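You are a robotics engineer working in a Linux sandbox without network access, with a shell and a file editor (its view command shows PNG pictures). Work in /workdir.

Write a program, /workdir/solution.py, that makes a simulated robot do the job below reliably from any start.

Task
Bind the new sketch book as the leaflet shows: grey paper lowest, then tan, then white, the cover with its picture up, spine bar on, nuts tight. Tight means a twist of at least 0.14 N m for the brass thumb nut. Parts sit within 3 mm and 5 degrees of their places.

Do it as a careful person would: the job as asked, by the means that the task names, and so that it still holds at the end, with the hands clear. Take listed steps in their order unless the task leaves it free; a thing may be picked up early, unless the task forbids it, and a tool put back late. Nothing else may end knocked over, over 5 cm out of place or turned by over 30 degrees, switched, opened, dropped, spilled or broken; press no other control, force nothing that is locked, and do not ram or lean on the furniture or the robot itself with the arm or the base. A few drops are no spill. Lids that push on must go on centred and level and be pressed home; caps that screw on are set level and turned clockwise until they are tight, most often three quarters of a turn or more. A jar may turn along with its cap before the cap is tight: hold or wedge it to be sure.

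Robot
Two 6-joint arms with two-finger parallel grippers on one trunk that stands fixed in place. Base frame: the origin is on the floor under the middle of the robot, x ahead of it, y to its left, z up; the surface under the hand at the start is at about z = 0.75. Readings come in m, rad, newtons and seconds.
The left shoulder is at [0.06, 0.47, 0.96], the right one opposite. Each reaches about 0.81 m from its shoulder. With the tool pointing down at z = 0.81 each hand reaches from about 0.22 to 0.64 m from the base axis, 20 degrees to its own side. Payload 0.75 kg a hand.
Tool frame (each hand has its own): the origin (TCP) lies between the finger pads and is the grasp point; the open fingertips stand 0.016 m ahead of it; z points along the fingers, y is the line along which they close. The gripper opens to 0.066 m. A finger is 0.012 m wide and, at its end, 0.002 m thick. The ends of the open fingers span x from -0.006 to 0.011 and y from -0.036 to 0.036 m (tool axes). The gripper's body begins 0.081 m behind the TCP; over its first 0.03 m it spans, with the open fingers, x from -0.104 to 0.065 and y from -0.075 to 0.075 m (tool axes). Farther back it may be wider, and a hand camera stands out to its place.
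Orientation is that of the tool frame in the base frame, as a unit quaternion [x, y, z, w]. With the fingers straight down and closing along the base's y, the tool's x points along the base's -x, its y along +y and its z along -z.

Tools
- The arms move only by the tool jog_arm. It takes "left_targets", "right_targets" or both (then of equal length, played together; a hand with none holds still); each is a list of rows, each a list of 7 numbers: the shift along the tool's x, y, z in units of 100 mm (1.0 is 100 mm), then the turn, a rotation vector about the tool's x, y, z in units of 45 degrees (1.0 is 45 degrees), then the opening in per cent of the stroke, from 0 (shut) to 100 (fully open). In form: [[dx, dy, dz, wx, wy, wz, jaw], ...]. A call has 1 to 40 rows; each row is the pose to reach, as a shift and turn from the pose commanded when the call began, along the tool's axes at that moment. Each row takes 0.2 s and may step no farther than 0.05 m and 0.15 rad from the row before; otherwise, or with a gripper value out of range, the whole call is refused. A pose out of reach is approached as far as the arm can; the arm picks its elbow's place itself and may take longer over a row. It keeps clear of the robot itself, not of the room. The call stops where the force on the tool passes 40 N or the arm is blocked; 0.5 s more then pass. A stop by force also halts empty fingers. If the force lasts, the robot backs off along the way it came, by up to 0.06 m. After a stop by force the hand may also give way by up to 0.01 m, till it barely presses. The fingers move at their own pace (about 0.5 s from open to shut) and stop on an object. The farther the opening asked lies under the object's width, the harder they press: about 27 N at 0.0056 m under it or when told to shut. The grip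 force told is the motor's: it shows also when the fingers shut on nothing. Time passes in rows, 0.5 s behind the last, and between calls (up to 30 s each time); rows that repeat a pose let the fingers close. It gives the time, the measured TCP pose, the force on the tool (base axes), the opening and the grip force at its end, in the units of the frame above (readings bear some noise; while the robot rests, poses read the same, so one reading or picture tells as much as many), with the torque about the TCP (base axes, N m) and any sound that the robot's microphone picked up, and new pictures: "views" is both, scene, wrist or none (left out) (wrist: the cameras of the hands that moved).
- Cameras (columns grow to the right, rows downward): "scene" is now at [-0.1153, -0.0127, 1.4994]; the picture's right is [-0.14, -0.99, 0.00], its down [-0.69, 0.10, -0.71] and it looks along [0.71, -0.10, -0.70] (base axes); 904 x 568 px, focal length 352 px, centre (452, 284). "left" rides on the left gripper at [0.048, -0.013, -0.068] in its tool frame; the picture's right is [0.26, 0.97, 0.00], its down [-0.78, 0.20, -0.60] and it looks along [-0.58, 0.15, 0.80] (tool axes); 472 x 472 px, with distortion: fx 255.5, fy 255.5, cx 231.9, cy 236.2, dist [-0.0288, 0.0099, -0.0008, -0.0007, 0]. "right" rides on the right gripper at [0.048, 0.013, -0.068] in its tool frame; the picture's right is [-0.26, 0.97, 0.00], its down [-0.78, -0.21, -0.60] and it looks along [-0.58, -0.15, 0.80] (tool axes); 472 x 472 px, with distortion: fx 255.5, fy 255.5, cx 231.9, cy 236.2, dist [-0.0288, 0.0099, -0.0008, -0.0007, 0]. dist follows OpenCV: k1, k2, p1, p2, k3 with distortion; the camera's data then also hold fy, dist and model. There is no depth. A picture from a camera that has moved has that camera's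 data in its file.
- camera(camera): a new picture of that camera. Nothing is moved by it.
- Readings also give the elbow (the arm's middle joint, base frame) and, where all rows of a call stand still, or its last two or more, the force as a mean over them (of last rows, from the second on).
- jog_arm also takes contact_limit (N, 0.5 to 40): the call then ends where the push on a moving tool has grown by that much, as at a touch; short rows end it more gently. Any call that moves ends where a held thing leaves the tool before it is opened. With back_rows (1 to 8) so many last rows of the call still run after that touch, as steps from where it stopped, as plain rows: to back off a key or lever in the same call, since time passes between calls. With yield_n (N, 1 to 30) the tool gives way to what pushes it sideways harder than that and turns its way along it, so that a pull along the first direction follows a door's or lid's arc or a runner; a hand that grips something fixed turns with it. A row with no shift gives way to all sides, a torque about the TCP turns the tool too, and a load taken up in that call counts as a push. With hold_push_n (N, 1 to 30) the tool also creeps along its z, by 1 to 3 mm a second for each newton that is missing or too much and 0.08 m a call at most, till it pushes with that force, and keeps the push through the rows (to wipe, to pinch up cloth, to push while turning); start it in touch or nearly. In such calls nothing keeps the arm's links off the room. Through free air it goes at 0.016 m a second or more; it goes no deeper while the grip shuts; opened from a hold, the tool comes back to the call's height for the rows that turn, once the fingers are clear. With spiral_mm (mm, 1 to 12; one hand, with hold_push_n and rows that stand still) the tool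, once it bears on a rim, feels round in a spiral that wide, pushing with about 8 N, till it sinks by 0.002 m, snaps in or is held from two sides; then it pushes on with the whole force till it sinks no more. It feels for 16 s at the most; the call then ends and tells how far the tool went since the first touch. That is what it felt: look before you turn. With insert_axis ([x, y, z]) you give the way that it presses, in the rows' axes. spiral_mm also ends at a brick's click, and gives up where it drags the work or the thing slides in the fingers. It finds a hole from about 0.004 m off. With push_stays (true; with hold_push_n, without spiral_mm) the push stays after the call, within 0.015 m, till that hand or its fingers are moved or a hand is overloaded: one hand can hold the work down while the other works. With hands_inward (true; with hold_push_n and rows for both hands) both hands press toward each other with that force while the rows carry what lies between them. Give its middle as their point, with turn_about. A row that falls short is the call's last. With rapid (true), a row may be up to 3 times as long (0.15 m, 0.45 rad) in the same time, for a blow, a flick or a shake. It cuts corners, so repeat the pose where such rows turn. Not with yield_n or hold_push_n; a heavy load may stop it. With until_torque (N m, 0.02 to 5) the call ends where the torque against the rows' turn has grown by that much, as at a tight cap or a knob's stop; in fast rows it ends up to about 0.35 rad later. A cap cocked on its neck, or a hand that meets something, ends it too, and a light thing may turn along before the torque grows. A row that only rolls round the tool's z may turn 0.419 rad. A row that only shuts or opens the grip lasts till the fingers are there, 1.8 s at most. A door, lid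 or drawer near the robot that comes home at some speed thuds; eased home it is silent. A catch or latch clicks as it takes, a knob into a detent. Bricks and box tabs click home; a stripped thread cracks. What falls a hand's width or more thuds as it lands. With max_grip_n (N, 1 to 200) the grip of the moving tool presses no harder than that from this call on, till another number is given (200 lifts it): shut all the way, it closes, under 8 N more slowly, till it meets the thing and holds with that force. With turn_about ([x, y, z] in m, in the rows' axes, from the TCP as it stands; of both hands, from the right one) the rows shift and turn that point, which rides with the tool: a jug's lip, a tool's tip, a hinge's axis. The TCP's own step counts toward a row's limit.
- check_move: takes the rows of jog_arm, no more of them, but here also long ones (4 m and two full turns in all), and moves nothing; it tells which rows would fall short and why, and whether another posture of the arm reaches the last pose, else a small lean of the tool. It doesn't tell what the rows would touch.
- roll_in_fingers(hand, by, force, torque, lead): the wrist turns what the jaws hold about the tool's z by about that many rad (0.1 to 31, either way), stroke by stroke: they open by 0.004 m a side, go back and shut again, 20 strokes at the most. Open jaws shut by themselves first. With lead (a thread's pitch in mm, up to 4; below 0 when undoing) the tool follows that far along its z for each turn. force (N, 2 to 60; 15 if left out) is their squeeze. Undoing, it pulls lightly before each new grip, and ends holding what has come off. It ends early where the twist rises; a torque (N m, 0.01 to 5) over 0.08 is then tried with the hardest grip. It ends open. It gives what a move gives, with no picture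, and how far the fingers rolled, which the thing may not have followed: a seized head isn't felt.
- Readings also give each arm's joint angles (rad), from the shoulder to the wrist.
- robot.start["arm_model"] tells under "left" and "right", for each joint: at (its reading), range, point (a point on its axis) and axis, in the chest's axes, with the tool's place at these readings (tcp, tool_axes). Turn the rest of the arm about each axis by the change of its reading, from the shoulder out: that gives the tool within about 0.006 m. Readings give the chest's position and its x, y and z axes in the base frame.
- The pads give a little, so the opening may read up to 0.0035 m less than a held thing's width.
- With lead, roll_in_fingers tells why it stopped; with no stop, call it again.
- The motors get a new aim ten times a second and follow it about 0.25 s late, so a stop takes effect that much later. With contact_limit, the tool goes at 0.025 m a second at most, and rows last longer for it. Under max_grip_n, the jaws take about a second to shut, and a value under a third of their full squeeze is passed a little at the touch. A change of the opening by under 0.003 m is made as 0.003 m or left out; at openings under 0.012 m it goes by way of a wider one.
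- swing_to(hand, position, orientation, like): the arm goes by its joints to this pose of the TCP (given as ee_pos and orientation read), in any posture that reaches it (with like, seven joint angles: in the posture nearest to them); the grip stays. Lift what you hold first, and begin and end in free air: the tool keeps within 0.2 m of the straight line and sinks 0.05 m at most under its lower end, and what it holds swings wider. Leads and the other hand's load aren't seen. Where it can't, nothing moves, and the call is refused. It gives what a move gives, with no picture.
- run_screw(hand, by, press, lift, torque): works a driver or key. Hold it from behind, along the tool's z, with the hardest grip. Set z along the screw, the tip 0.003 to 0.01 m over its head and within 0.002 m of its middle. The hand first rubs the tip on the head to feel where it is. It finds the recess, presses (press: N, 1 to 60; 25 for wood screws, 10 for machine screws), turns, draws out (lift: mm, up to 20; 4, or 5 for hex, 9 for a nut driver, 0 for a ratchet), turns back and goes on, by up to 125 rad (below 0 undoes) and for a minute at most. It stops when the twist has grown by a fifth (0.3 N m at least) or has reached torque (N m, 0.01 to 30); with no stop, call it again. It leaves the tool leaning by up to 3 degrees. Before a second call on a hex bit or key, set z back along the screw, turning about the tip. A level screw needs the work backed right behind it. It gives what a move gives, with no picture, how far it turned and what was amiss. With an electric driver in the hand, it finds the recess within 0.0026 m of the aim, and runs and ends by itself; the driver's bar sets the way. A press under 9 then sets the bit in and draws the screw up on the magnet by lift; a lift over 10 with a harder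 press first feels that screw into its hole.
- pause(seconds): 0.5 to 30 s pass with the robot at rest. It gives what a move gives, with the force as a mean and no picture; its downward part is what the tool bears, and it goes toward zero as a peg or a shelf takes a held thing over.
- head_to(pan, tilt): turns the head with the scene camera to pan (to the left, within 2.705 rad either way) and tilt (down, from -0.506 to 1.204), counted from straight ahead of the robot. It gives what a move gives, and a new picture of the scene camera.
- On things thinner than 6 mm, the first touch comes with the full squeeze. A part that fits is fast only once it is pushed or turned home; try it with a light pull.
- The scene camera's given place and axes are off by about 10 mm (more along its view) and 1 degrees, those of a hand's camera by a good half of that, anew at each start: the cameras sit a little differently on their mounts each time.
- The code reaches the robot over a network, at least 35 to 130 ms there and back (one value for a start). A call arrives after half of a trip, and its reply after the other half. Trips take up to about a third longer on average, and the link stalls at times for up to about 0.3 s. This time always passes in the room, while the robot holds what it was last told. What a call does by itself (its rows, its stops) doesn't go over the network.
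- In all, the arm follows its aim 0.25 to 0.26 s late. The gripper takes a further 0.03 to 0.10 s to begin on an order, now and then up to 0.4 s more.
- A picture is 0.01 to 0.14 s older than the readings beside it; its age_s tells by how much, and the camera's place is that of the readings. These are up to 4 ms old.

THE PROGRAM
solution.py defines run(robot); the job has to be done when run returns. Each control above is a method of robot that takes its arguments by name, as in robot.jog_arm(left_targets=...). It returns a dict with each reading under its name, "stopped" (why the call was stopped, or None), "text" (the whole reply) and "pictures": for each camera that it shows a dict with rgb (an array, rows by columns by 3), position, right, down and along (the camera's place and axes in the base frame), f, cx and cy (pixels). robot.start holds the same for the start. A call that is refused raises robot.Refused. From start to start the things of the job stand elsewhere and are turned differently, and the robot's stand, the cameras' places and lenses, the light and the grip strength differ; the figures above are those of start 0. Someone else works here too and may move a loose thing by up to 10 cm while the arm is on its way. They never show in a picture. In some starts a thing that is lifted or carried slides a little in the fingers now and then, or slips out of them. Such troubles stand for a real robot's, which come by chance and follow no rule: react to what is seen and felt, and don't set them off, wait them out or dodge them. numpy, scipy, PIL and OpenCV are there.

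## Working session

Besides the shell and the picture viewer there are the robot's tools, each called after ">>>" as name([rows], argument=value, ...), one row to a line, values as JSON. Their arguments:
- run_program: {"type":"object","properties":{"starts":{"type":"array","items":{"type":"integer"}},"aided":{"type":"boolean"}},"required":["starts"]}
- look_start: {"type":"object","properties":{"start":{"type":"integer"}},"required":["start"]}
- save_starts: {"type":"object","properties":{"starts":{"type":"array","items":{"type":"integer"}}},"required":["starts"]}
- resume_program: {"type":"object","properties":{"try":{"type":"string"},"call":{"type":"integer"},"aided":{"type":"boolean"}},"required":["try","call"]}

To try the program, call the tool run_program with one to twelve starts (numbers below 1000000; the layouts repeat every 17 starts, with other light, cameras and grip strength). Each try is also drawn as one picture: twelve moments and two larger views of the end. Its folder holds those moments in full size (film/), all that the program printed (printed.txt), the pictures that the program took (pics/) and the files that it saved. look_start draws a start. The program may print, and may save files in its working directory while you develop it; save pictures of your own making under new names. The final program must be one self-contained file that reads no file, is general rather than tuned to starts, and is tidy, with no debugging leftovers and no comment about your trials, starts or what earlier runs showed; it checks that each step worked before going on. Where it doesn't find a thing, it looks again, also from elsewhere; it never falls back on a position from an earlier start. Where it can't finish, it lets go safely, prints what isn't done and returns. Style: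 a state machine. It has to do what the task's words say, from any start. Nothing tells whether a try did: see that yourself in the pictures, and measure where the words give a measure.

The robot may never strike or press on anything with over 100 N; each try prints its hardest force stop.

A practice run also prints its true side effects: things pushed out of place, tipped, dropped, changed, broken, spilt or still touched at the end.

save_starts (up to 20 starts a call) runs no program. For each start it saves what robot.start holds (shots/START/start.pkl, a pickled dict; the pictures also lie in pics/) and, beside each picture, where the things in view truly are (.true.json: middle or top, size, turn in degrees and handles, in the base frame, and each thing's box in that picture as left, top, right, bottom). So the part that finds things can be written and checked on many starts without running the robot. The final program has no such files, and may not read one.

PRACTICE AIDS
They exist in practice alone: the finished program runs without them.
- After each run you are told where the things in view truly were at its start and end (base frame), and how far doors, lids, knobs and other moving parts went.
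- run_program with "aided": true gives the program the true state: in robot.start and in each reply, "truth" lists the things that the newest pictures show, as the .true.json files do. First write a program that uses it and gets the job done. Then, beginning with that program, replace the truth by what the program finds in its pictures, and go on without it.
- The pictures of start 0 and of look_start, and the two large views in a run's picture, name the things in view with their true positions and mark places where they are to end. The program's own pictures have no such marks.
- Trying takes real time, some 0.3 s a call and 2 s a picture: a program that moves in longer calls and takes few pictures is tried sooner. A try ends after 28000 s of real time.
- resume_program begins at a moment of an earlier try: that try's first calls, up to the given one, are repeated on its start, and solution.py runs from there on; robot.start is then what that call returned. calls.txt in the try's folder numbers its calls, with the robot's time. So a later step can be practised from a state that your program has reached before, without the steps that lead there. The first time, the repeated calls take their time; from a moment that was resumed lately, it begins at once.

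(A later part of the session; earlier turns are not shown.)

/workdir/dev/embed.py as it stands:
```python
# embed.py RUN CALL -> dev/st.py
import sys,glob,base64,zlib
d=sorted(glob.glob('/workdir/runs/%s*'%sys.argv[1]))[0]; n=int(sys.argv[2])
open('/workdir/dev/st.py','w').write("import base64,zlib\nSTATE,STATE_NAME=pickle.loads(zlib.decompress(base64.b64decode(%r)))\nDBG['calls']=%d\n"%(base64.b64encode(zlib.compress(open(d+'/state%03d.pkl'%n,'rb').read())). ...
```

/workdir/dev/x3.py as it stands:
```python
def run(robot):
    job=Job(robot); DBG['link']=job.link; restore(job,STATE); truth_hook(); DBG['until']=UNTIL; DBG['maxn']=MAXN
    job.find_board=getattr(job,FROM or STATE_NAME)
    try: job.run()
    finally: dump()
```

```bash
cd /workdir && ls && ls src dev && wc -l src/*.py solution.py && cat dev/res.sh dev/mk.sh
```

```text
dev
pics
runs
shots
solution.py
src
src_old1
src_old2
start0
v
dev:
arm.py
base.py
crop.py
draw.py
e1.py
e10.py
e11.py
e2.py
e3.py
e4.py
e5.py
e6.py
e7.py
e8.py
e9.py
ed.py
embed.py
fing.pkl
fing.py
kin.py
lg.sh
lib.py
lint.py
mk.sh
mont.py
mv.py
n1.py
n10.py
n11.py
n12.py
n13.py
n14.py
n15.py
n16.py
n17.py
n18.py
n19.py
n2.py
n20.py
n3.py
n4.py
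n5.py
n6.py
n7.py
n8.py
n9.py
pk.py
reg.py
res.sh
res1.pkl
res2.pkl
res3.pkl
show.py
st.py
strokes.py
t0.py
t1.py
t2.py
t3.py
t4.py
t5.py
t6.py
t7.py
t8.py
vis0.py
x1.py
x2.py
x3.py
x4.py
yaw.py
z_debug.py

src:
a_geo.py
c_vision.py
d_model.py
e_hand.py
f_search.py
g_bench.py
h_job.py
    93 src/a_geo.py
   290 src/c_vision.py
   124 src/d_model.py
   371 src/e_hand.py
   154 src/f_search.py
   116 src/g_bench.py
   673 src/h_job.py
  1893 solution.py
  3714 total
#!/bin/bash
# res.sh RUN CALL [FROM] [UNTIL] [MAXN]
cd /workdir; python dev/embed.py $1 $2; echo "FROM='$3'; UNTIL='$4'.split(','); MAXN=${5:-999}" >> dev/st.py; dev/mk.sh dev/z_debug.py dev/st.py dev/x3.py
#!/bin/bash
cd /workdir; cat src/[a-y]_*.py "$@" > solution.py; python dev/lint.py; python -c "exec(open('solution.py').read())"
```

```bash
cd /workdir && cat src/h_job.py
```

```text
# ------------------------------------------------------------------ the job

TABLE_HEIGHT = 0.75
TRAVEL_X, TRAVEL_Z = 0.08, 0.11
HEAD_POSES = ((0.0, 0.9), (-0.15, 0.8), (0.15, 1.0))
WATCH = shifted(0.005, 0.085, 0.14) @ turned(Z, -90) @ turned(Y, -15) @ DOWN       # the left hand over the posts
SIDE_VIEW = shifted(0, 0.15, 0.085) @ turned(Z, -90) @ turned(Y, -20) @ DOWN
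LOOKOUTS = ((-0.13, 0.20, 0.22, 0), (0, 0.22, 0.22, 0), (-0.02, 0.11, 0.15, -40), (-0.08, 0.36, 0.22, 0),
            (-0.12, 0.06, 0.22, -60), (0.08, 0.32, 0.20, -20), (0.06, 0.10, 0.17, -70), (-0.05, 0.30, 0.25, 90))
CLEARINGS = ((-0.09, 0.24), (-0.08, 0.17), (-0.02, 0.255), (0.06, 0.24))
THREAD_TILT = 9
LIFT = 0.265                      # takes a plate over its neighbours even if it has slid down in the fingers
NUT_OPENING, STROKE_OPENING, BAR_OPENING = 0.034, 0.030, 0.042
NUT_WIDTH, THREAD_PITCH, GRIP_Z, HOVER = 0.0198, 0.0009, 0.0588, 0.022
BOOK_PLAY = 0.0025                # how far the book may slide out of its jig before it is drawn back
SWEEP = 2.7                       # of the wrist to either side in a stroke, in rad
TIGHT_TWIST, FULL_TWIST = 0.17, 0.25     # readings, which include some 0.03 N m of the wrist's friction
MOST_STATES, MOST_TROUBLES, MOST_STROKES = 400, 25, 12


class Job(Bench):
    """The state machine. Each state is a method that returns the next one, or raises Trouble."""

    def __init__(self, robot):
        super().__init__()
        self.link = Link(robot)
        self.left, self.right = Hand(self.link, "left"), Hand(self.link, "right")
        self.surveyed = False
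        self.held = None           # the tool's pose in the frame of what it holds
        self.loose = None          # the pose of the thing that is to be picked up
        self.strokes = Counter()   # post -> hard strokes made on its nut
        self.troubles = 0

    @property
    def carrier(self):
        """The hand whose turn it is."""
        return self.right if self.part in PLATES else self.left

    @property
    def change(self):
        """From -1 to 1 and different after each trouble, so that no try is repeated exactly."""
        return math.sin(2 * self.troubles)

    def run(self):
        state = self.find_board
        for count in itertools.count():
            say('==', state.__name__); save_state(self, state.__name__)
            try:
                state = state()
            except Trouble as trouble:
                print(f"{state.__name__}: {trouble}")
                say('TROUBLE', trouble)
                self.troubles += 1
                state = self.recover
            if state is None or debug_stop(state):
                return
            if count > MOST_STATES or self.troubles > MOST_TROUBLES:
                state = self.give_up

    # ---- the left hand's ways

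    def travel(self, T):
        """Takes the left hand to T. It turns where it is clear of the book and the leaflet."""
        hand = self.left
        up, over = (shifted(z=max(0, TRAVEL_Z - U[2, 3])) @ U for U in (hand.tool, T))
        start, end = (shifted(min(0, TRAVEL_X - U[0, 3])) @ U for U in (up, over))
        if norm(start - hand.tool) > 0.01:
            hand.withdraw(up, start, step=0.025)
        hand.swing(end)
        if norm(end - T) > 0:
            hand.move(over, T, step=0.025)

    def lookouts(self):
        """Pictures of the board from one place after another."""
        for x, y, z, way in LOOKOUTS:
            self.left.opening = STROKE
            self.travel(self.left.within_reach(shifted(x, y, z) @ turned(Z, way) @ DOWN))
            yield self.bearings(self.left, 2000)

    def choose(self, options, width, but=None, onward=()):
        """The cheapest of (cost, pose) options at which the left hand has room, also on its way there and on; or None."""
        hand, obstacles = self.left, self.obstacles(but)
        for _, wanted in sorted(options, key=lambda option: option[0]):
            if hand.stretch(wanted) < REACH:
                T = self.off_ground(wanted, width)
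                way = (T, T @ shifted(z=-0.035), shifted(z=0.035) @ T, *(shift @ T for shift in onward))
                if norm(T - wanted) < 0.006 and all(hand.fits(U, obstacles, width) for U in way):
                    return T
        return None

    # ---- states: getting to know the place

    def find_board(self):
        for hand, side in ((self.left, 1), (self.right, -1)):
            hand.start_afresh()
            hand.opening = STROKE
            up = shifted(z=max(0, 1.06 - hand.tool[2, 3])) @ hand.tool
            hand.move(up, shifted(0.32, 0.58 * side, 1.06) @ DOWN)
        pan, tilt = HEAD_POSES[self.troubles % len(HEAD_POSES)]
        self.link.call("head_to", pan=pan, tilt=tilt)
        view = self.link.view("scene")
        guess = shifted(0.475, 0, TABLE_HEIGHT - TABLE_Z)
        fit = find(view, BOARD + [BACK_COVER], placed(guess, SURROUNDINGS), guess, spread([0.05, 0.07, 0.01], [1, 1, 4]), 8000, 3)
        if fit.share < 0.45:
            raise Trouble("the board with the jig isn't found")
        eye = view.pose[:3, 3]
        middle = eye + rot(np.cross(fit.place[:3, 2], Z)) @ (fit.place[:3, 3] - eye)
        for hand in (self.left, self.right):
            hand.board = level(pose(middle, fit.place[:3, :3]), TABLE_HEIGHT - TABLE_Z)
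            if not hand.learn_seat(hand.look(), [block((-2, 2), (-2, 2), (-0.1, TABLE_Z), TABLE.colour)]):
                raise Trouble(f"the {hand.side} camera doesn't see its fingers")
        return self.survey

    def survey(self):
        """Lets each hand learn its errors from several pictures of the board."""
        self.rack = {part.name: part.in_rack(y) for part, y in zip(PLATES, SLOTS_Y)}
        rounds = {self.right: (shifted(-0.14, -0.14, 0.28) @ turned(Y, -15),
                               shifted(-0.12, -0.12, 0.28) @ turned(Z, 50) @ turned(Y, -10)),
                  self.left: (shifted(-0.13, 0.20, 0.22), shifted(0, 0.22, 0.22), shifted(-0.02, 0.11, 0.15) @ turned(Z, -40))}
        for hand, poses in rounds.items():
            seen = 0
            for T in poses:
                hand.move(hand.within_reach(T @ DOWN))
                seen += self.bearings(hand, 4000).placed
            if seen < 2:
                raise Trouble(f"the {hand.side} camera doesn't find the board")
        return self.study_rack

    def study_rack(self):
        hand = self.right
        for x, y, z in ((-0.14, -0.27, 0.28), (-0.17, -0.29, 0.25), (-0.17, -0.24, 0.25)):
            hand.move(hand.within_reach(shifted(x, y, z) @ DOWN))
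            rack = read_rack(self.bearings(hand, 4000), BOARD + SURROUNDINGS)
            if rack:
                self.rack, self.surveyed = rack, True
                self.travel(WATCH)
                self.left.settle(WATCH, 0.003)
                self.bearings(self.left)
                return self.take_plate
        raise Trouble("the papers and the cover aren't told apart in the rack")

    # ---- states: the papers and the cover

    def grasp_plate(self, place):
        hand, part = self.right, self.part
        hand.move(place @ part.hold, step=0.015)
        hand.settle(place @ part.hold, 0.002)
        hand.grip(0)
        say('width', hand.width, self.link.now['right_finger_force'])
        if not hand.holds(part.size[2]):
            raise Trouble(f"the {part.name} isn't between the fingers")
        self.held = inv(place) @ hand.tool

    def take_plate(self):
        """Lifts the next plate out of the rack."""
        hand, part = self.right, self.part
        before = self.rack[part.name] @ part.hold @ shifted(z=-0.05)
        above = hand.solve(shifted(z=0.10) @ before, WRIST_UP)
        if above is None:
            raise Trouble(f"the {part.name} is out of reach")
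        hand.opening = 0.030
        hand.go([above])
        hand.move(before)
        hand.settle(before, 0.003)
        view = self.bearings(hand, 2000, landmarks=self.rack_solids())
        for play, samples in ((RACK_PLAY, 600), (spread([0.015, 0.003, 0.004], [2, 2, 2]), 5000)):
            fit = find(view, [part.solid], self.scenery(but=part), self.rack[part.name], play, samples)
            if fit.share > 0.6:
                break
        say('in rack', tw(inv(self.rack[part.name]) @ fit.place), round(fit.share, 2))
        if fit.share < 0.4:
            raise Trouble(f"the {part.name} isn't seen in the rack")
        self.grasp_plate(fit.place)
        hand.move(shifted(z=0.04) @ fit.place @ part.hold, step=0.01)
        hand.move(shifted(z=LIFT) @ fit.place @ part.hold, step=0.025)
        return self.carry_plate

    def retake_plate(self):
        """Takes a plate again that hangs on the tip of a post, with its near edge in the air."""
        hand = self.right
        before = self.loose @ self.part.hold @ shifted(z=-0.045)
        hand.opening = 0.015
        hand.move(shifted(z=0.05) @ before, before)
        hand.settle(before, 0.0015)
        self.grasp_plate(self.loose)
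        return self.thread_part

    def watch_part(self, wide=False):
        """The pose of the held plate or bar as the left hand's camera sees it. It may have slid in the fingers."""
        hand, part = self.carrier, self.part
        if not hand.holds(part.size[1 if part is BAR else 2]):
            raise Trouble(f"the {part.name} has left the fingers")
        guess, fingers = hand.tool @ inv(self.held), placed(hand.tool, Finger.pair(hand.width))
        view = self.bearings(self.left, 600 * (hand is self.left), fingers + [part.solid.at(guess)])
        guess, fingers = hand.tool @ inv(self.held), placed(hand.tool, Finger.pair(hand.width))
        searches = [(spread(0.002, 1), 600)] + [(adjoint(self.held) @ spread([slide, 0.003, slide], [2.5, turn, 2.5]), samples)
                                                for slide, turn, samples in ((0.012, 8, 12000), (0.03, 12, 40000))]
        for sigma, samples in searches[wide:]:
            fit = find(view, [part.solid], self.scenery(but=part) + fingers, guess, sigma, samples)
            if fit.share > 0.6:
                self.held = inv(fit.place) @ hand.tool
                say('in hand', tw(inv(guess) @ fit.place), (self.held[:3, 3] * 1000).round(1)) if samples > 600 else None
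                return fit.place
        raise Trouble(f"the {part.name} isn't seen in the hand")

    def carry_plate(self):
        self.rack.pop(self.part.name, None)
        self.find_book(self.bearings(self.left))
        self.right.move(shifted(-0.01, -0.12, LIFT) @ turned(X, -70) @ self.held,
                        shifted(0, 0, 0.11) @ turned(X, -40) @ self.held, step=0.025)
        return self.bring_plate

    def bring_plate(self):
        self.watch_part(wide=True)
        self.right.move(self.book @ shifted(0, 0.05, 0.085) @ turned(X, -15) @ self.held, step=0.015)
        return self.thread_part

    def thread_part(self):
        """Steers the three holes onto the posts. Where the part stays on their tips, it tries a little to the side."""
        hand, aside, stalls = self.carrier, np.zeros(3), 0
        tilt, aim = turned(X, 0 if self.part is BAR else -THREAD_TILT), 0.005
        for _ in range(40):
            holes = apply(inv(self.book) @ self.watch_part(), np.outer(POST_X, X)) - [[x, POST_Y, TIP_Z] for x in POST_X]
            high = holes[:, 2].max()
            say('holes', (holes * 1000).round(1).tolist(), 'aim', round(aim * 1000, 1), 'aside', (aside * 1000).round(1), self.link.now[hand.side + '_wrist_force'])
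            if high < -0.005:
                return self.release_bar if self.part is BAR else self.release_plate
            if aim < -0.003 and high > -0.002:
                stalls += 1
                aside = rot(Z * 2.4 * stalls) @ X * 0.0008 * math.sqrt(stalls // 2)
            miss = norm((holes - aside)[:, :2], axis=1).max()
            if miss < 0.0015 or high < -0.002:
                aim = max(high - 0.005, -0.009)
            else:
                aim = 0.004 if miss > 0.003 else min(max(high, 0.001), 0.003)
            hand.move(self.on_post(0, TIP_Z + aim) @ pose(aside) @ tilt @ self.held, step=0.01)
        raise Trouble(f"the {self.part.name} doesn't go onto the posts")

    def release_plate(self):
        """Opens as far as the lower finger stays off the stack, and draws the fingers out sideways."""
        hand = self.right
        hand.move(shifted(z=0.046 - (hand.tool @ inv(self.held))[2, 3]) @ hand.tool, step=0.005)
        say('lowered', tw(inv(self.on_post(0, self.stack_z)) @ hand.tool @ inv(self.held)))
        depth = (hand.tool @ shifted(z=0.016))[0, 3] + COVER.size[0] / 2
        hand.grip(np.clip(2 * (hand.tool[2, 3] - self.stack_z - 0.5 * depth), 0.018, STROKE), rows=4)
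        self.held = None
        out = shifted(x=-depth - 0.018) @ hand.tool
        hand.move(out, step=0.008)
        hand.withdraw(shifted(-0.01, 0, 0.05) @ out, shifted(-0.01, 0, 0.22) @ out @ turned(Z, -45), step=0.035)
        return self.check_part

    def check_part(self):
        """Looks whether the part lies flat in its place."""
        part = self.part
        for T in (WATCH, SIDE_VIEW, shifted(-0.03, 0, 0.04) @ WATCH):
            if norm(to_twist(inv(self.left.tool) @ T)) > 0.02:
                self.left.opening = STROKE
                self.travel(T)
            lying = [part.solid.at(self.on_post(0, self.stack_z))]
            view = self.bearings(self.left, 600 * (part is BAR), lying)
            self.find_posts(view, lying)
            seat = self.on_post(0, self.stack_z)
            fit = find(view, [part.solid], self.scenery(), seat, spread([0.001, 0.002, 0.004], [2, 2, 1]))
            miss = inv(seat) @ fit.place
            say('seated', tw(miss), round(fit.share, 2))
            if fit.share > 0.6 and norm(miss[:2, 3]) < 0.003 and abs(miss[2, 3]) < 0.0025 and lean(miss) < 2:
                break
            if fit.share > 0.7 and part in PLATES and (miss @ part.hold)[2, 3] > 0.014:
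                self.loose = fit.place
                return self.retake_plate
        else:
            raise Trouble(f"the {part.name} doesn't lie in its place")
        fit = find(view, [part.solid], self.scenery(), seat, spread([0.0007, 0.0007, 0], [0, 0, 0.7]), 0)
        if part is COVER and not shows_picture(view, fit.place):
            print("The cover's picture isn't up.")
            return self.give_up
        self.stack.append(part.solid.at(inv(self.book) @ fit.place))
        return self.take_plate if self.part in PLATES else self.find_bar if self.part else self.find_nuts

    # ---- states: the spine bar

    def find_bar(self):
        self.right.go([np.r_[0.2, self.right.angles[1:]]])
        for view in self.lookouts():
            self.spots, self.loose = self.loose_nuts(view), spot_bar(view, self.scenery())
            if self.loose is not None:
                return self.take_bar
        raise Trouble("the spine bar isn't found")

    def take_bar(self):
        hand, options = self.left, []
        for end, pitch in itertools.product((0, 180), range(-35, 30, 5)):
< truncated lines 293-392 >
...tilt), pitch in itertools.product(ways, range(-40, 39, 2)):
            cost = 0.03 * abs((way - outwards - 60 * self.change + 180) % 360 - 180)
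            if abs(tilt) < 10:
                cost += abs(pitch - wanted) + 10 * (pitch > wanted + 0.5)
            else:
                cost += 2 * max(0, abs(pitch - tilt) - 39) + 0.1 * max(abs(pitch), abs(pitch - tilt)) + 3 * (pitch < -20)
            yield cost, pose(head) @ turned(Z, way) @ turned(Y, pitch) @ DOWN @ shifted(-0.003, 0, -0.012)

    def take_nut(self):
        hand = self.left
        grasp = self.choose(self.nut_grasps(), NUT_OPENING, self.loose[:3, 3])
        if grasp is None:
            return self.draw_nut
        hand.opening = NUT_OPENING
        self.travel(grasp @ shifted(z=-0.03))
        hold = inv(self.loose) @ grasp
        for back in (0.008, 0):
            fit = find_nut(self.bearings(hand, 1000), self.scenery(), self.loose, samples=300)
            say('nut', tw(inv(self.loose) @ fit.place), round(fit.share, 2), 'hand', tw(inv(hold) @ inv(fit.place) @ hand.tool))
            if fit.share < 0.45:
                raise Trouble("the nut isn't where it was seen")
            self.loose = fit.place
            hand.move(self.loose @ hold @ shifted(z=-back), step=0.012)
        hand.settle(self.loose @ hold, 0.0013, 5)
        hand.grip(0)
        say('width', hand.width)
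        if not hand.holds(NUT_WIDTH):
            raise Trouble("the nut isn't between the fingers")
        fit = find_nut(self.bearings(hand, 600), self.scenery(), self.loose, samples=300)
        self.held = inv(fit.place) @ hand.tool
        say('in hand', tw(inv(hold) @ self.held), (inv(self.held)[:3, 3] * 1000).round(1), round(fit.share, 2), 'pitch', round(lean(hand.tool @ DOWN)))
        del self.spots[0]
        return self.carry_nut if lean(self.loose) < 10 else self.right_nut

    def draw_nut(self):
        """Draws a nut out of a corner where it can't be grasped, with the shut fingertips on its top."""
        hand, middle = self.left, self.loose[:3, 3]
        ring = np.array([rot(Z * degrees * DEG) @ X for degrees in range(0, 360, 10)])

        def cost(way):
            swept = np.vstack([middle + s * way + r * ring for s, r in ((0.25, 0.009), (0.5, 0.011), (0.75, 0.015), (1, 0.02))])
            blocked = np.mean(ground(self.obstacles(middle), swept[:, :2]) > middle[2])
            return 2 * blocked + hand.stretch(pose(middle + way) @ DOWN)

        way = min(0.05 * ring, key=cost)
        top = pose(middle - 0.03 * way + Z * (0.009 if 10 < lean(self.loose) < 170 else 0.006)) @ turned(Z, hand.outwards(middle))
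        options = ((pitch + 0.2 * abs(turn) + 0.02 * abs(roll),
                    top @ turned(Z, turn) @ turned(Y, -pitch) @ turned(Z, roll) @ DOWN @ shifted(-0.0043, 0, -0.016))
                   for pitch in range(0, 51, 5) for turn in range(-60, 61, 10) for roll in range(-160, 181, 20))
        T = self.choose(options, 0, middle, [pose(s * way) for s in (0.3, 0.6, 1)])
        if T is None:
            raise Trouble("the hand has no room to take a nut")
        hand.opening = 0
        self.travel(T @ shifted(z=-0.03))
        self.bearings(hand, 1000)
        hand.move(shifted(z=0.004) @ T, step=0.01)
        hand.settle(shifted(z=0.004) @ T, 0.0015)
        pressed = shifted(z=-0.003) @ T
        hand.move(pressed, pose(way) @ pressed, step=0.004)
        hand.withdraw(hand.tool @ shifted(z=-0.03))
        return self.find_nuts

    def right_nut(self):
        """Sets the nut down in the open, as nearly upright as the wrist can turn it."""
        hand, options = self.left, []
        for (x, y), turn, pitch in itertools.product(CLEARINGS, range(-150, 151, 30), range(-40, 39, 2)):
            spot = np.array([x, y, 0])
            T = pose(spot) @ turned(Z, hand.outwards(spot) + turn) @ turned(Y, pitch) @ DOWN @ shifted(z=-0.012)
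            nut = T @ inv(self.held)
            lowest = min(solid.at(nut).lowest() for solid in NUT)
            crowded = any(norm(p[:2] - spot[:2]) < 0.06 for p in self.spots)
            cost = lean(nut) + 0.03 * abs(turn) + 2 * CLEARINGS.index((x, y)) + 100 * crowded
            options.append((cost, shifted(z=0.0005 - lowest) @ T))
        T = self.choose(options, NUT_OPENING)
        if T is None:
            raise Trouble("the hand has no room to set a nut down")
        self.travel(shifted(z=0.025) @ T)
        self.bearings(hand, 1000, placed(hand.tool @ inv(self.held), NUT))
        if not hand.holds(NUT_WIDTH):
            raise Trouble("the nut has left the fingers")
        hand.move(shifted(z=0.005) @ T, step=0.01)
        hand.settle(T, 0.0015, 5)
        self.spots.insert(0, (hand.tool @ inv(self.held))[:3, 3])
        say('set down', tw(hand.tool @ inv(self.held)), 'lean', lean(hand.tool @ inv(self.held)))
        hand.grip(NUT_OPENING)
        self.held = None
        hand.withdraw(hand.tool @ shifted(z=-0.03), step=0.012)
        return self.study_nut

    def carry_nut(self):
        hand = self.left
        hold = turned(Z, -heading(self.held @ DOWN)) @ self.held
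        for x, turn in itertools.product(sorted(self.free_posts, reverse=True), (0, 150)):
            above = self.on_post(x, ON_TIP_Z + HOVER)
            way = turned(Z, hand.outwards(above[:3, 3]) + turn - heading(self.book))
            T = above @ way @ hold
            if hand.stretch(T) < REACH + 0.004 and hand.solve(T) is not None:
                self.post, self.held = x, way @ hold
                self.travel(T)
                return self.seat_nut
        return self.right_nut

    def watch_held_nut(self):
        """A picture and the held nut's pose in it. It may have slid in the fingers."""
        hand = self.left
        if not hand.holds(NUT_WIDTH):
            raise Trouble("the nut has left the fingers")
        view = self.bearings(hand, 400, placed(hand.tool @ inv(self.held), NUT))
        guess = hand.tool @ inv(self.held)
        fit = find(view, NUT, self.scenery(), guess, spread([0.0015, 0.0015, 0.001], 0), 300, 3)
        say('   slid', tw(inv(guess) @ fit.place), round(fit.share, 2))
        if fit.share < 0.55:
            sigma = adjoint(self.held) @ spread([0.003, 0.0005, 0.003], [2, 12, 0])
            wide = find(view, NUT, self.scenery(), guess, sigma, 3000, 3)
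            say('   slid wide', tw(inv(guess) @ wide.place), round(wide.share, 2))
            fit = wide if wide.share > fit.share + 0.15 else fit
        if fit.share < 0.4:
            raise Trouble("the nut isn't seen in the fingers")
        self.held = inv(fit.place) @ hand.tool
        return view, fit.place

    def seat_nut(self):
        """Steers the nut onto the tip of its post."""
        hand, aim, presses = self.left, 0.008, 0
        view, nut = self.watch_held_nut()
        self.find_posts(view, placed(nut, NUT))
        for _ in range(12):
            hand.move(self.on_post(self.post, ON_TIP_Z + aim) @ self.held, step=0.008)
            miss = (inv(self.on_post(self.post, ON_TIP_Z)) @ self.watch_held_nut()[1])[:3, 3]
            say('nut-post', (miss * 1000).round(1), 'aim', aim * 1000, self.link.now['left_wrist_force'])
            presses += aim < 0
            if aim < 0 and miss[2] < 0.0009 + 0.0003 * presses and norm(miss[:2]) < 0.0017 + 0.0003 * presses:
                self.heights[self.post], self.held = ON_TIP_Z, None
                self.leave_nut()
                return self.turn_nut
            aim = -0.002 if norm(miss[:2]) < (0.004 if miss[2] < 0.003 else 0.0015) else 0.008
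        raise Trouble("the nut doesn't go onto its post")

    # ---- states: screwing a nut down

    def leave_nut(self):
        self.left.grip(STROKE_OPENING, 2)
        self.left.withdraw(self.left.tool @ shifted(z=self.left.tool[2, 3] - 0.086), step=0.012)

    def watch_screwed_nut(self):
        """Measures where the book lies. Returns the pose of the nut on its post."""
        hand, height = self.left, self.heights[self.post]
        view, nut = hand.look(), placed(self.on_post(self.post, height), NUT)
        hand.learn_place(view, BOARD, SURROUNDINGS + self.movable() + nut, 400)
        self.find_book(view, nut, play=0)
        seen = nut_on_post(view, self.scenery(), self.on_post(self.post, height), 0.0015)
        if seen is None:
            raise Trouble("the nut isn't seen on its post")
        sight = seen[:3, 3] - view.pose[:3, 3]
        say('nut on post', ((seen[:3, 3] + sight * (height - seen[2, 3]) / sight[2]) * 1000).round(1), 0)
        return pose(sight * (height - seen[2, 3]) / sight[2]) @ seen

    def grip_nut(self, roll, squeeze, inside):
        """Turns the open hand back to a roll and takes the nut again, so far inside the pads."""
        hand, height = self.left, self.heights[self.post]
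        T = self.over_nut(self.on_post(self.post, height), 0.070)
        if lean(inv(T) @ hand.tool) > 2 or norm((T - hand.tool)[:3, 3]) > 0.01:
            hand.swing(T)
        hand.roll(roll - hand.angles[5])
        T = self.over_nut(self.watch_screwed_nut(), max(GRIP_Z, height - 0.003))
        hand.lower(shifted(y=0.0007) @ T @ turned(Z, heading(inv(T) @ hand.tool)) @ shifted(-inside), 0.0015)
        report(self, 'low')
        hand.grip(NUT_WIDTH - squeeze, 2)
        if not hand.holds(NUT_WIDTH, 0.002):
            raise Trouble("the nut on the post isn't between the fingers")
        if self.book[1, 3] < -BOOK_PLAY:
            hand.move(shifted(y=-self.book[1, 3]) @ hand.tool, step=0.005)
            self.book[1, 3] = 0
        hand.hold_height()
        report(self, 'shut')

    def turn_nut(self):
        """One long stroke with a light grip."""
        hand = self.left
        self.grip_nut(-SWEEP, 0.003, 0.001)
        start = hand.angles[5]
        hand.roll(2 * SWEEP, 0.3)
        sunk = (hand.angles[5] - start) / (2 * math.pi) * THREAD_PITCH
        self.heights[self.post] = max(SEATED_Z, self.heights[self.post] - sunk)
        report(self, 'turned %.2f firm 0 height %.1f' % (hand.angles[5] - start, self.heights[self.post] * 1000))
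        self.leave_nut()
        return self.turn_nut if self.heights[self.post] > SEATED_Z else self.tighten_nut

    def tighten_nut(self):
        """Turns the nut on in small steps with the hardest grip, until the twist is full or the stroke is over."""
        hand, twists = self.left, [0]
        self.grip_nut(-0.9, 0.0073, 0.003)
        self.strokes[self.post] += 1
        while hand.holds(NUT_WIDTH, 0.002) and twists[-1] < FULL_TWIST and hand.angles[5] < 0.9 and len(twists) < 30:
            hand.roll(np.clip((FULL_TWIST + 0.03 - twists[-1]) / 2, 0.04, 0.1))
            twists.append(hand.twist)
        report(self, 'turned %.2f firm %d height %.1f' % (hand.angles[5] + 0.9, max(twists) > 0.21, self.heights[self.post] * 1000))
        say('   twists', np.round(twists, 2).tolist())
        self.leave_nut()
        self.firm[self.post] += max(twists) > max(TIGHT_TWIST, 0.22 - 0.01 * self.strokes[self.post])
        return self.check_posts

    def check_posts(self):
        """Looks from the side which posts bear a nut and how far down it is, and picks what to do next.

        Once all nuts are on, each is tightened again, since its neighbours may have relieved it.
        """
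        hand, self.post = self.left, None
        hand.opening = STROKE
        self.travel(shifted(0.015 * self.change) @ SIDE_VIEW)
        view = self.bearings(hand, 1500)
        self.find_book(view)
        self.heights = {}
        for x in POST_X:
            nut = nut_on_post(view, self.scenery(), self.on_post(x, (SEATED_Z + ON_TIP_Z) / 2), 0.0007)
            if nut is not None and (not self.firm[x] or nut[2, 3] > SEATED_Z + 0.0008 + 0.0002 * self.strokes[x]):
                self.heights[x], self.firm[x] = max(nut[2, 3], SEATED_Z), 0
            elif self.firm[x]:
                self.heights[x] = SEATED_Z
        say('on posts', self.heights, dict(self.firm), dict(self.strokes))
        due = [x for x in self.heights if self.firm[x] < (1 if self.free_posts else 2)]
        if not due and not self.free_posts and self.book[1, 3] < -BOOK_PLAY and self.firm[0] < 4:
            due = [0]
        if not due:
            return self.find_nuts if self.free_posts else self.finish
        self.post, hand.opening = min(due, key=lambda x: (self.firm[x], -x)), STROKE_OPENING
        if self.strokes[self.post] >= MOST_STROKES:
            return self.give_up
        self.travel(self.over_nut(self.on_post(self.post, self.heights[self.post]), 0.070))
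        return self.tighten_nut if self.firm[self.post] else self.turn_nut

    # ---- states: the end, and mishaps

    def finish(self):
        self.travel(shifted(-0.1, 0.25, 0.25) @ DOWN)
        print("The sketch book is bound.")

    def recover(self):
        """Takes the work up again after a trouble, by what the hand holds and what is left to do."""
        if not self.surveyed:
            return self.find_board
        hand, part = self.carrier, self.part
        hand.doubt_board(0.002)
        if self.held is not None and hand.holds(part.size[1 if part is BAR else 2] if part else NUT_WIDTH):
            if part is None and norm((hand.tool @ inv(self.held) - self.on_post(self.post or 0, ON_TIP_Z))[:3, 3]) > 0.004:
                return self.right_nut
            if part:
                hand.withdraw(shifted(z=0.03) @ hand.tool, step=0.01)
                return self.carry_bar if part is BAR else self.bring_plate
        self.let_go(hand)
        if part is None:
            return self.check_posts
        if part is BAR:
            return self.find_bar
        return self.take_plate if part.name in self.rack else self.give_up

    def let_go(self, hand):
        """Opens the hand where it is and draws it back."""
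        self.held = None
        hand.grip(max(hand.opening, min(STROKE, hand.width + 0.012)))
        hand.withdraw(hand.tool @ shifted(z=-0.05), step=0.015)

    def give_up(self):
        """Lowers what is held onto what lies under it, lets go and tells what isn't done."""
        hand = self.carrier
        try:
            if self.held is not None:
                solids = placed(hand.tool @ inv(self.held), [self.part.solid] if self.part else NUT)
                points = np.vstack([solid.outline(-Z)[0] for solid in solids] + [apply(hand.tool, hand_skin(hand.width))])
                gap = (points[:, 2] - np.maximum(ground(self.scenery(), points[:, :2]), TABLE_Z)).min()
                hand.move(shifted(z=min(0, 0.001 - gap)) @ hand.tool, step=0.01)
            if self.surveyed:
                self.let_go(hand)
                hand.withdraw(shifted(z=0.08) @ hand.tool)
        except Trouble as trouble:
            print(f"give_up: {trouble}")
        missing = [f"the {part.name} isn't on" for part in PARTS[len(self.stack) - 1:]]
        print("Not done: " + ", ".join(missing + [f"{sum(not self.firm[x] for x in POST_X)} of the nuts aren't tight."]))


def run(robot):
    Job(robot).run()
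```

>>> resume_program(try="031_start9", call=119, aided=true)

```text
start 9: the program crashed; ended at 168 s after 0 calls; force stops 0; side effects: none; picture: runs/032_start9/film.png
truly, at the start (base frame, m): back cover with posts middle [0.425, -0.045, 0.804], turned -90.0 degrees; grey paper block middle [0.415, -0.295, 0.86], turned 163.0 degrees; tan paper block middle [0.415, -0.385, 0.86], turned 139.0 degrees; white paper block middle [0.415, -0.25, 0.86], turned 147.0 degrees; front cover with daisies middle [0.415, -0.338, 0.863], turned 90.0 degrees; spine bar middle [0.415, 0.13, 0.776], turned -90.0 degrees; brass thumb nut middle [0.519, 0.258, 0.769], turned 148.0 degrees; brass thumb nut middle [0.529, 0.031, 0.769], turned -48.0 degrees; brass thumb nut middle [0.335, 0.058, 0.769], turned 4.0 degrees; binding drawing board middle [0.515, -0.08, 0.773], turned -90.0 degrees; leaflet middle [0.672, -0.08, 0.895], turned -90.0 degrees
truly, at the end (base frame, m): back cover with posts middle [0.424, -0.044, 0.804], turned -90.0 degrees; grey paper block middle [0.423, -0.043, 0.792], turned -90.0 degrees; tan paper block middle [0.423, -0.043, 0.797], turned -90.0 degrees; white paper block middle [0.424, -0.042, 0.802], turned -91.0 degrees; front cover with daisies middle [0.421, -0.043, 0.817], turned -92.0 degrees; spine bar middle [0.415, 0.13, 0.776], turned -90.0 degrees; brass thumb nut middle [0.519, 0.258, 0.769], turned 148.0 degrees; brass thumb nut middle [0.529, 0.031, 0.769], turned -48.0 degrees; brass thumb nut middle [0.335, 0.058, 0.769], turned 4.0 degrees; binding drawing board middle [0.515, -0.08, 0.773], turned -90.0 degrees; leaflet middle [0.672, -0.08, 0.895], turned -90.0 degrees
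Traceback (most recent call last):
  File "solution.py", line 1892, in run
    try: job.run()
         ~~~~~~~^^
  File "solution.py", line 1195, in run
    say('==', state.__name__); save_state(self, state.__name__)
                               ~~~~~~~~~~^^^^^^^^^^^^^^^^^^^^^^
  File "solution.py", line 1875, in save_state
    pickle.dump((state_of(job),name),open('state%03d.pkl'%DBG.get('calls',0),'wb'))
    ~~~~~~~~~~~^^^^^^^^^^^^^^^^^^^^^^^^^^^^^^^^^^^^^^^^^^^^^^^^^^^^^^^^^^^^^^^^^^^^
_pickle.PicklingError: Can't pickle <class '<run_path>.Job'>: import of module '<run_path>' failed
```

```bash
cd /workdir && sed -n 288,395p src/h_job.py; cat src/g_bench.py
```

```text
        raise Trouble("the spine bar isn't found")

    def take_bar(self):
        hand, options = self.left, []
        for end, pitch in itertools.product((0, 180), range(-35, 30, 5)):
            hold = turned(Y, pitch) @ DOWN @ shifted(-0.004, 0, -0.014)
            if hand.stretch(self.on_post(0, TIP_Z + 0.02) @ hold) < REACH:
                bar = self.loose @ turned(Z, end)
                options.append((abs(pitch + 10 + 10 * self.change) + abs(heading(bar)), bar @ hold))
        grasp = self.choose(options, BAR_OPENING)
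        if grasp is None:
            raise Trouble("the hand has no room to take the spine bar")
        bar = self.loose @ turned(Z, 180 * ((inv(self.loose) @ grasp)[0, 0] > 0))
        hold = inv(bar) @ grasp
        hand.opening = BAR_OPENING
        self.travel(grasp @ shifted(z=-0.035))
        for back in (0.012, 0):
            view = self.bearings(hand, 1500, [BAR.solid.at(bar)])
            fit = find(view, [BAR.solid], self.scenery(), bar, spread([0.002, 0.002, 0.001], 1))
            say('bar', tw(bar), tw(fit.place), round(fit.share, 2))
            if fit.share < 0.55:
                raise Trouble("the spine bar isn't where it was seen")
            bar = fit.place
            hand.move(bar @ hold @ shifted(z=-back), step=0.015)
        hand.settle(bar @ hold, 0.0015)
        hand.grip(0)
        say('width', hand.width)
        if not hand.holds(BAR.size[1]):
            raise Trouble("the spine bar isn't between the fingers")
        self.held = inv(bar) @ hand.tool
        return self.carry_bar

    def carry_bar(self):
        self.travel(self.on_post(0, TIP_Z + 0.015) @ self.held)
        self.watch_part(wide=True)
        return self.thread_part

    def release_bar(self):
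        hand = self.left
        hand.move(self.on_post(0, self.stack_z + 0.004) @ self.held, step=0.005)
        hand.grip(BAR_OPENING)
        self.held = None
        hand.withdraw(hand.tool @ shifted(z=-0.05))
        return self.check_part

    # ---- states: fetching a nut

    def find_nuts(self):
        self.spots = []
        for count, view in enumerate(self.lookouts()):
            self.spots += [p for p in self.loose_nuts(view) if all(norm(p - q) > 0.02 for q in self.spots)]
            if len(self.spots) >= len(self.free_posts) and count >= self.troubles % 4:
                break
        say('spots', np.round(self.spots, 3).tolist())
        if not self.spots:
            raise Trouble("no loose nut is found")
        self.spots.sort(key=lambda p: self.left.stretch(pose(p) @ DOWN))
        self.spots.insert(0, self.spots.pop(self.troubles % len(self.spots)))
        return self.study_nut

    def nut_views(self, spot, turn_wanted, earlier):
        """Poses for a close picture of a nut, cheapest where it is in plain sight from a new side."""
        for turn, height, pitch in itertools.product(range(-120, 121, 15), (0.05, 0.07, 0.09), range(0, -41, -10)):
            T = pose(spot) @ turned(Z, self.left.outwards(spot) + turn) @ turned(Y, pitch) @ DOWN @ shifted(0.035, 0, -height)
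            eye = (T @ self.left.mount)[:3, 3]
            if self.left.stretch(T) < REACH and all(norm(np.cross(unit(eye - spot), unit(other - spot))) > 0.3 for other in earlier):
                yield abs(turn - turn_wanted) + 1000 * height + 0.5 * abs(pitch) + 800 * self.hidden(spot, eye), T

    def study_nut(self):
        """Looks at the first loose nut from two sides to see how it lies."""
        hand, sights = self.left, []
        hand.opening = STROKE
        for side in (-1, 1):
            spot, earlier = self.spots[0], [view.pose[:3, 3] for view, _ in sights]
            T = self.choose(self.nut_views(spot, 55 * side + 30 * self.change, earlier), STROKE, spot)
            if T is None:
                raise Trouble("the hand has no room to look at a nut")
            self.travel(T)
            view = self.bearings(hand, 1500)
            self.spots[0] = min(self.loose_nuts(view), key=lambda p: norm(p - spot), default=spot + 1)
            if norm(self.spots[0] - spot) > 0.025:
                raise Trouble("a nut isn't where it was seen")
            sights.append((view, self.spots[0]))
        self.loose = resting_nut(sights, self.scenery())
        if self.loose is None:
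            raise Trouble("it isn't plain how a nut lies")
        return self.take_nut

    def over_nut(self, nut, tips):
        """The left tool's pose round a nut with its tips at a height, leaning as far as the arm's reach needs."""
        head = apply(nut, [0, 0, 0.002])
        for pitch in range(30):
            T = (pose(head) @ turned(Z, self.left.outwards(head)) @ turned(Y, -pitch) @ DOWN
                 @ shifted(z=head[2] - tips - 0.016 - 0.0001 * pitch))
            if self.left.stretch(T) < REACH:
                break
        return T

    def nut_grasps(self):
        """Grasps of the nut, cheapest where it needs the least turning before it can go on the farthest free post."""
        wanted = -lean(self.over_nut(self.on_post(max(self.free_posts), ON_TIP_Z + HOVER), ON_TIP_Z + HOVER) @ DOWN)
        tilt, head = lean(self.loose), apply(self.loose, [0, 0, 0.002])
        outwards, top = self.left.outwards(head), math.atan2(self.loose[1, 2], self.loose[0, 2]) / DEG
        ways = [(top, tilt), (top + 180, -tilt)] if 10 < tilt < 170 else [(outwards + turn, tilt) for turn in range(-170, 171, 10)]
        for (way, tilt), pitch in itertools.product(ways, range(-40, 39, 2)):
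            cost = 0.03 * abs((way - outwards - 60 * self.change + 180) % 360 - 180)
            if abs(tilt) < 10:
                cost += abs(pitch - wanted) + 10 * (pitch > wanted + 0.5)
# ------------------------------------------------------------------ the work

SEATED_Z, ON_TIP_Z = 0.059, 0.0643     # of a nut's middle, when it is right down and when it is just set on


class Bench:
    """What is known of the work: where things are, and how far the book has got."""

    def __init__(self):
        self.book = np.eye(4)      # the back cover's pose
        self.rack = {}             # plates that stand in the rack: name -> pose
        self.stack = [BACK_COVER]  # the book's parts so far, lowest first, in the book's frame
        self.spots = []            # where loose nuts were last seen
        self.heights = {}          # posts that bear a nut: x -> the nut's height
        self.firm = Counter()      # post -> strokes in which its nut has taken the full twist
        self.post = None           # the post that is being worked on

    @property
    def part(self):
        """The flat part that comes next; None when all are on."""
        return (*PARTS, None)[len(self.stack) - 1]

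    @property
    def stack_z(self):
        return BACK_Z + sum(part.size[2] for part in PARTS[:len(self.stack) - 1])

    @property
    def free_posts(self):
        return [x for x in POST_X if x not in self.heights]

    def on_post(self, x, height):
        return self.book @ shifted(x, POST_Y, height)

    # ---- solids in the book's frame

    def tips(self):
        return posts(max(self.stack_z, TIP_Z - 0.012), TIP_Z - 0.0005, self.free_posts)

    def picture(self):
        """The cover's picture, once the cover lies on the book."""
        return [PICTURE.at(cover.place @ inv(COVER.solid.place)) for cover in self.stack[len(PLATES):len(PLATES) + 1]]

    def nuts(self):
        """The nuts on the posts that aren't being worked on."""
        return [solid.at(shifted(x, POST_Y, z)) for x, z in self.heights.items() if x != self.post for solid in NUT]

    def surface(self):
        """What shows of the book from above and can't swivel on the posts unseen."""
        return self.stack[-1:] + self.tips() + (self.picture() if self.part else self.nuts())

    # ---- solids in the board's frame

    def rack_solids(self, but=None):
        return [part.solid.at(self.rack[part.name]) for part in PLATES if part.name in self.rack and part is not but]

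    def movable(self, but=None):
        book = self.stack + self.picture() + posts(BACK_Z, TIP_Z - 0.001) + self.nuts()
        return placed(self.book, book) + self.rack_solids(but)

    def scenery(self, but=None):
        return BOARD + SURROUNDINGS + self.movable(but)

    def obstacles(self, but=None):
        """The scenery with the loose nuts, but for the one at a place."""
        others = [p for p in self.spots if but is None or norm(p[:2] - but[:2]) > 0.015]
        return self.scenery() + [Solid(pose(p), (0.022, 0.022, 0.022), BRASS, True) for p in others]

    def off_ground(self, T, width, gap=0.002):
        """The tool's pose T, raised as far as the fingertips need to stay off what is under them."""
        tips = apply(T, np.vstack([finger.corners[:2] for w in (width, min(width, 0.02)) for finger in Finger.pair(w)]))
        return shifted(z=max(0, (ground(self.scenery(), tips[:, :2]) + gap - tips[:, 2]).max())) @ T

    def hidden(self, spot, eye):
        """The share of a nut at a spot that the scenery hides from an eye."""
        rays = spot + 0.009 * np.array([X, -X, Y, -Y]) - 0.002 * Z - eye
        return np.mean(cast(placed(pose(-eye), self.scenery()), rays, Z)[0] < 1)

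    # ---- measuring; `extra` are further solids in the picture

    def bearings(self, hand, samples=600, extra=(), landmarks=()):
        """A picture from a hand, which also corrects the hand's idea of where it is."""
        view = hand.look()
        view.placed = hand.learn_place(view, BOARD + placed(self.book, self.surface()) + list(landmarks),
                                       SURROUNDINGS + self.movable() + list(extra), samples)
        say('   not placed') if not view.placed else None
        return view

    def loose_nuts(self, view):
        """Where a picture shows nuts that aren't on the posts."""
        taken = np.array([self.on_post(x, 0)[:2, 3] for x in POST_X])
        return [p for p in spot_nuts(view, self.scenery()) if norm(taken - p[:2], axis=1).min() > 0.011]

    def find_book(self, view, extra=(), play=1.0):
        """Measures the book's pose by its top and its posts. But for some play, the jig lets it slide along y only."""
        others = BOARD + SURROUNDINGS + self.rack_solids() + placed(self.book, self.stack[:-1]) + list(extra)
        fits = []
        for doubt, samples in ((0.002, 600), (0.015, 3000)):
            sigma = adjoint(shifted(0, POST_Y)) @ spread([0.001 * play, doubt, 0], [0, 0, 0.5 * play])
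            fits.append(find(view, self.surface(), others, self.book, sigma, samples))
            if fits[-1].share > 0.6:
                break
        fit = max(fits, key=lambda fit: fit.merit)
        if fit.share > 0.3:
            self.book = fit.place
        say('book', tw(self.book), round(fit.share, 2))

    def find_posts(self, view, extra=()):
        """Refines the book's pose by the tips of its posts."""
        others = BOARD + SURROUNDINGS + placed(self.book, self.stack) + list(extra)
        sigma = adjoint(shifted(0, POST_Y)) @ spread([0.0007, 0.001, 0], [0, 0, 0.4])
        fit = find(view, self.tips(), others, self.book, sigma, 300, 3)
        if fit.share > 0.4:
            self.book = fit.place
        say('posts', tw(self.book), round(fit.share, 2))
```

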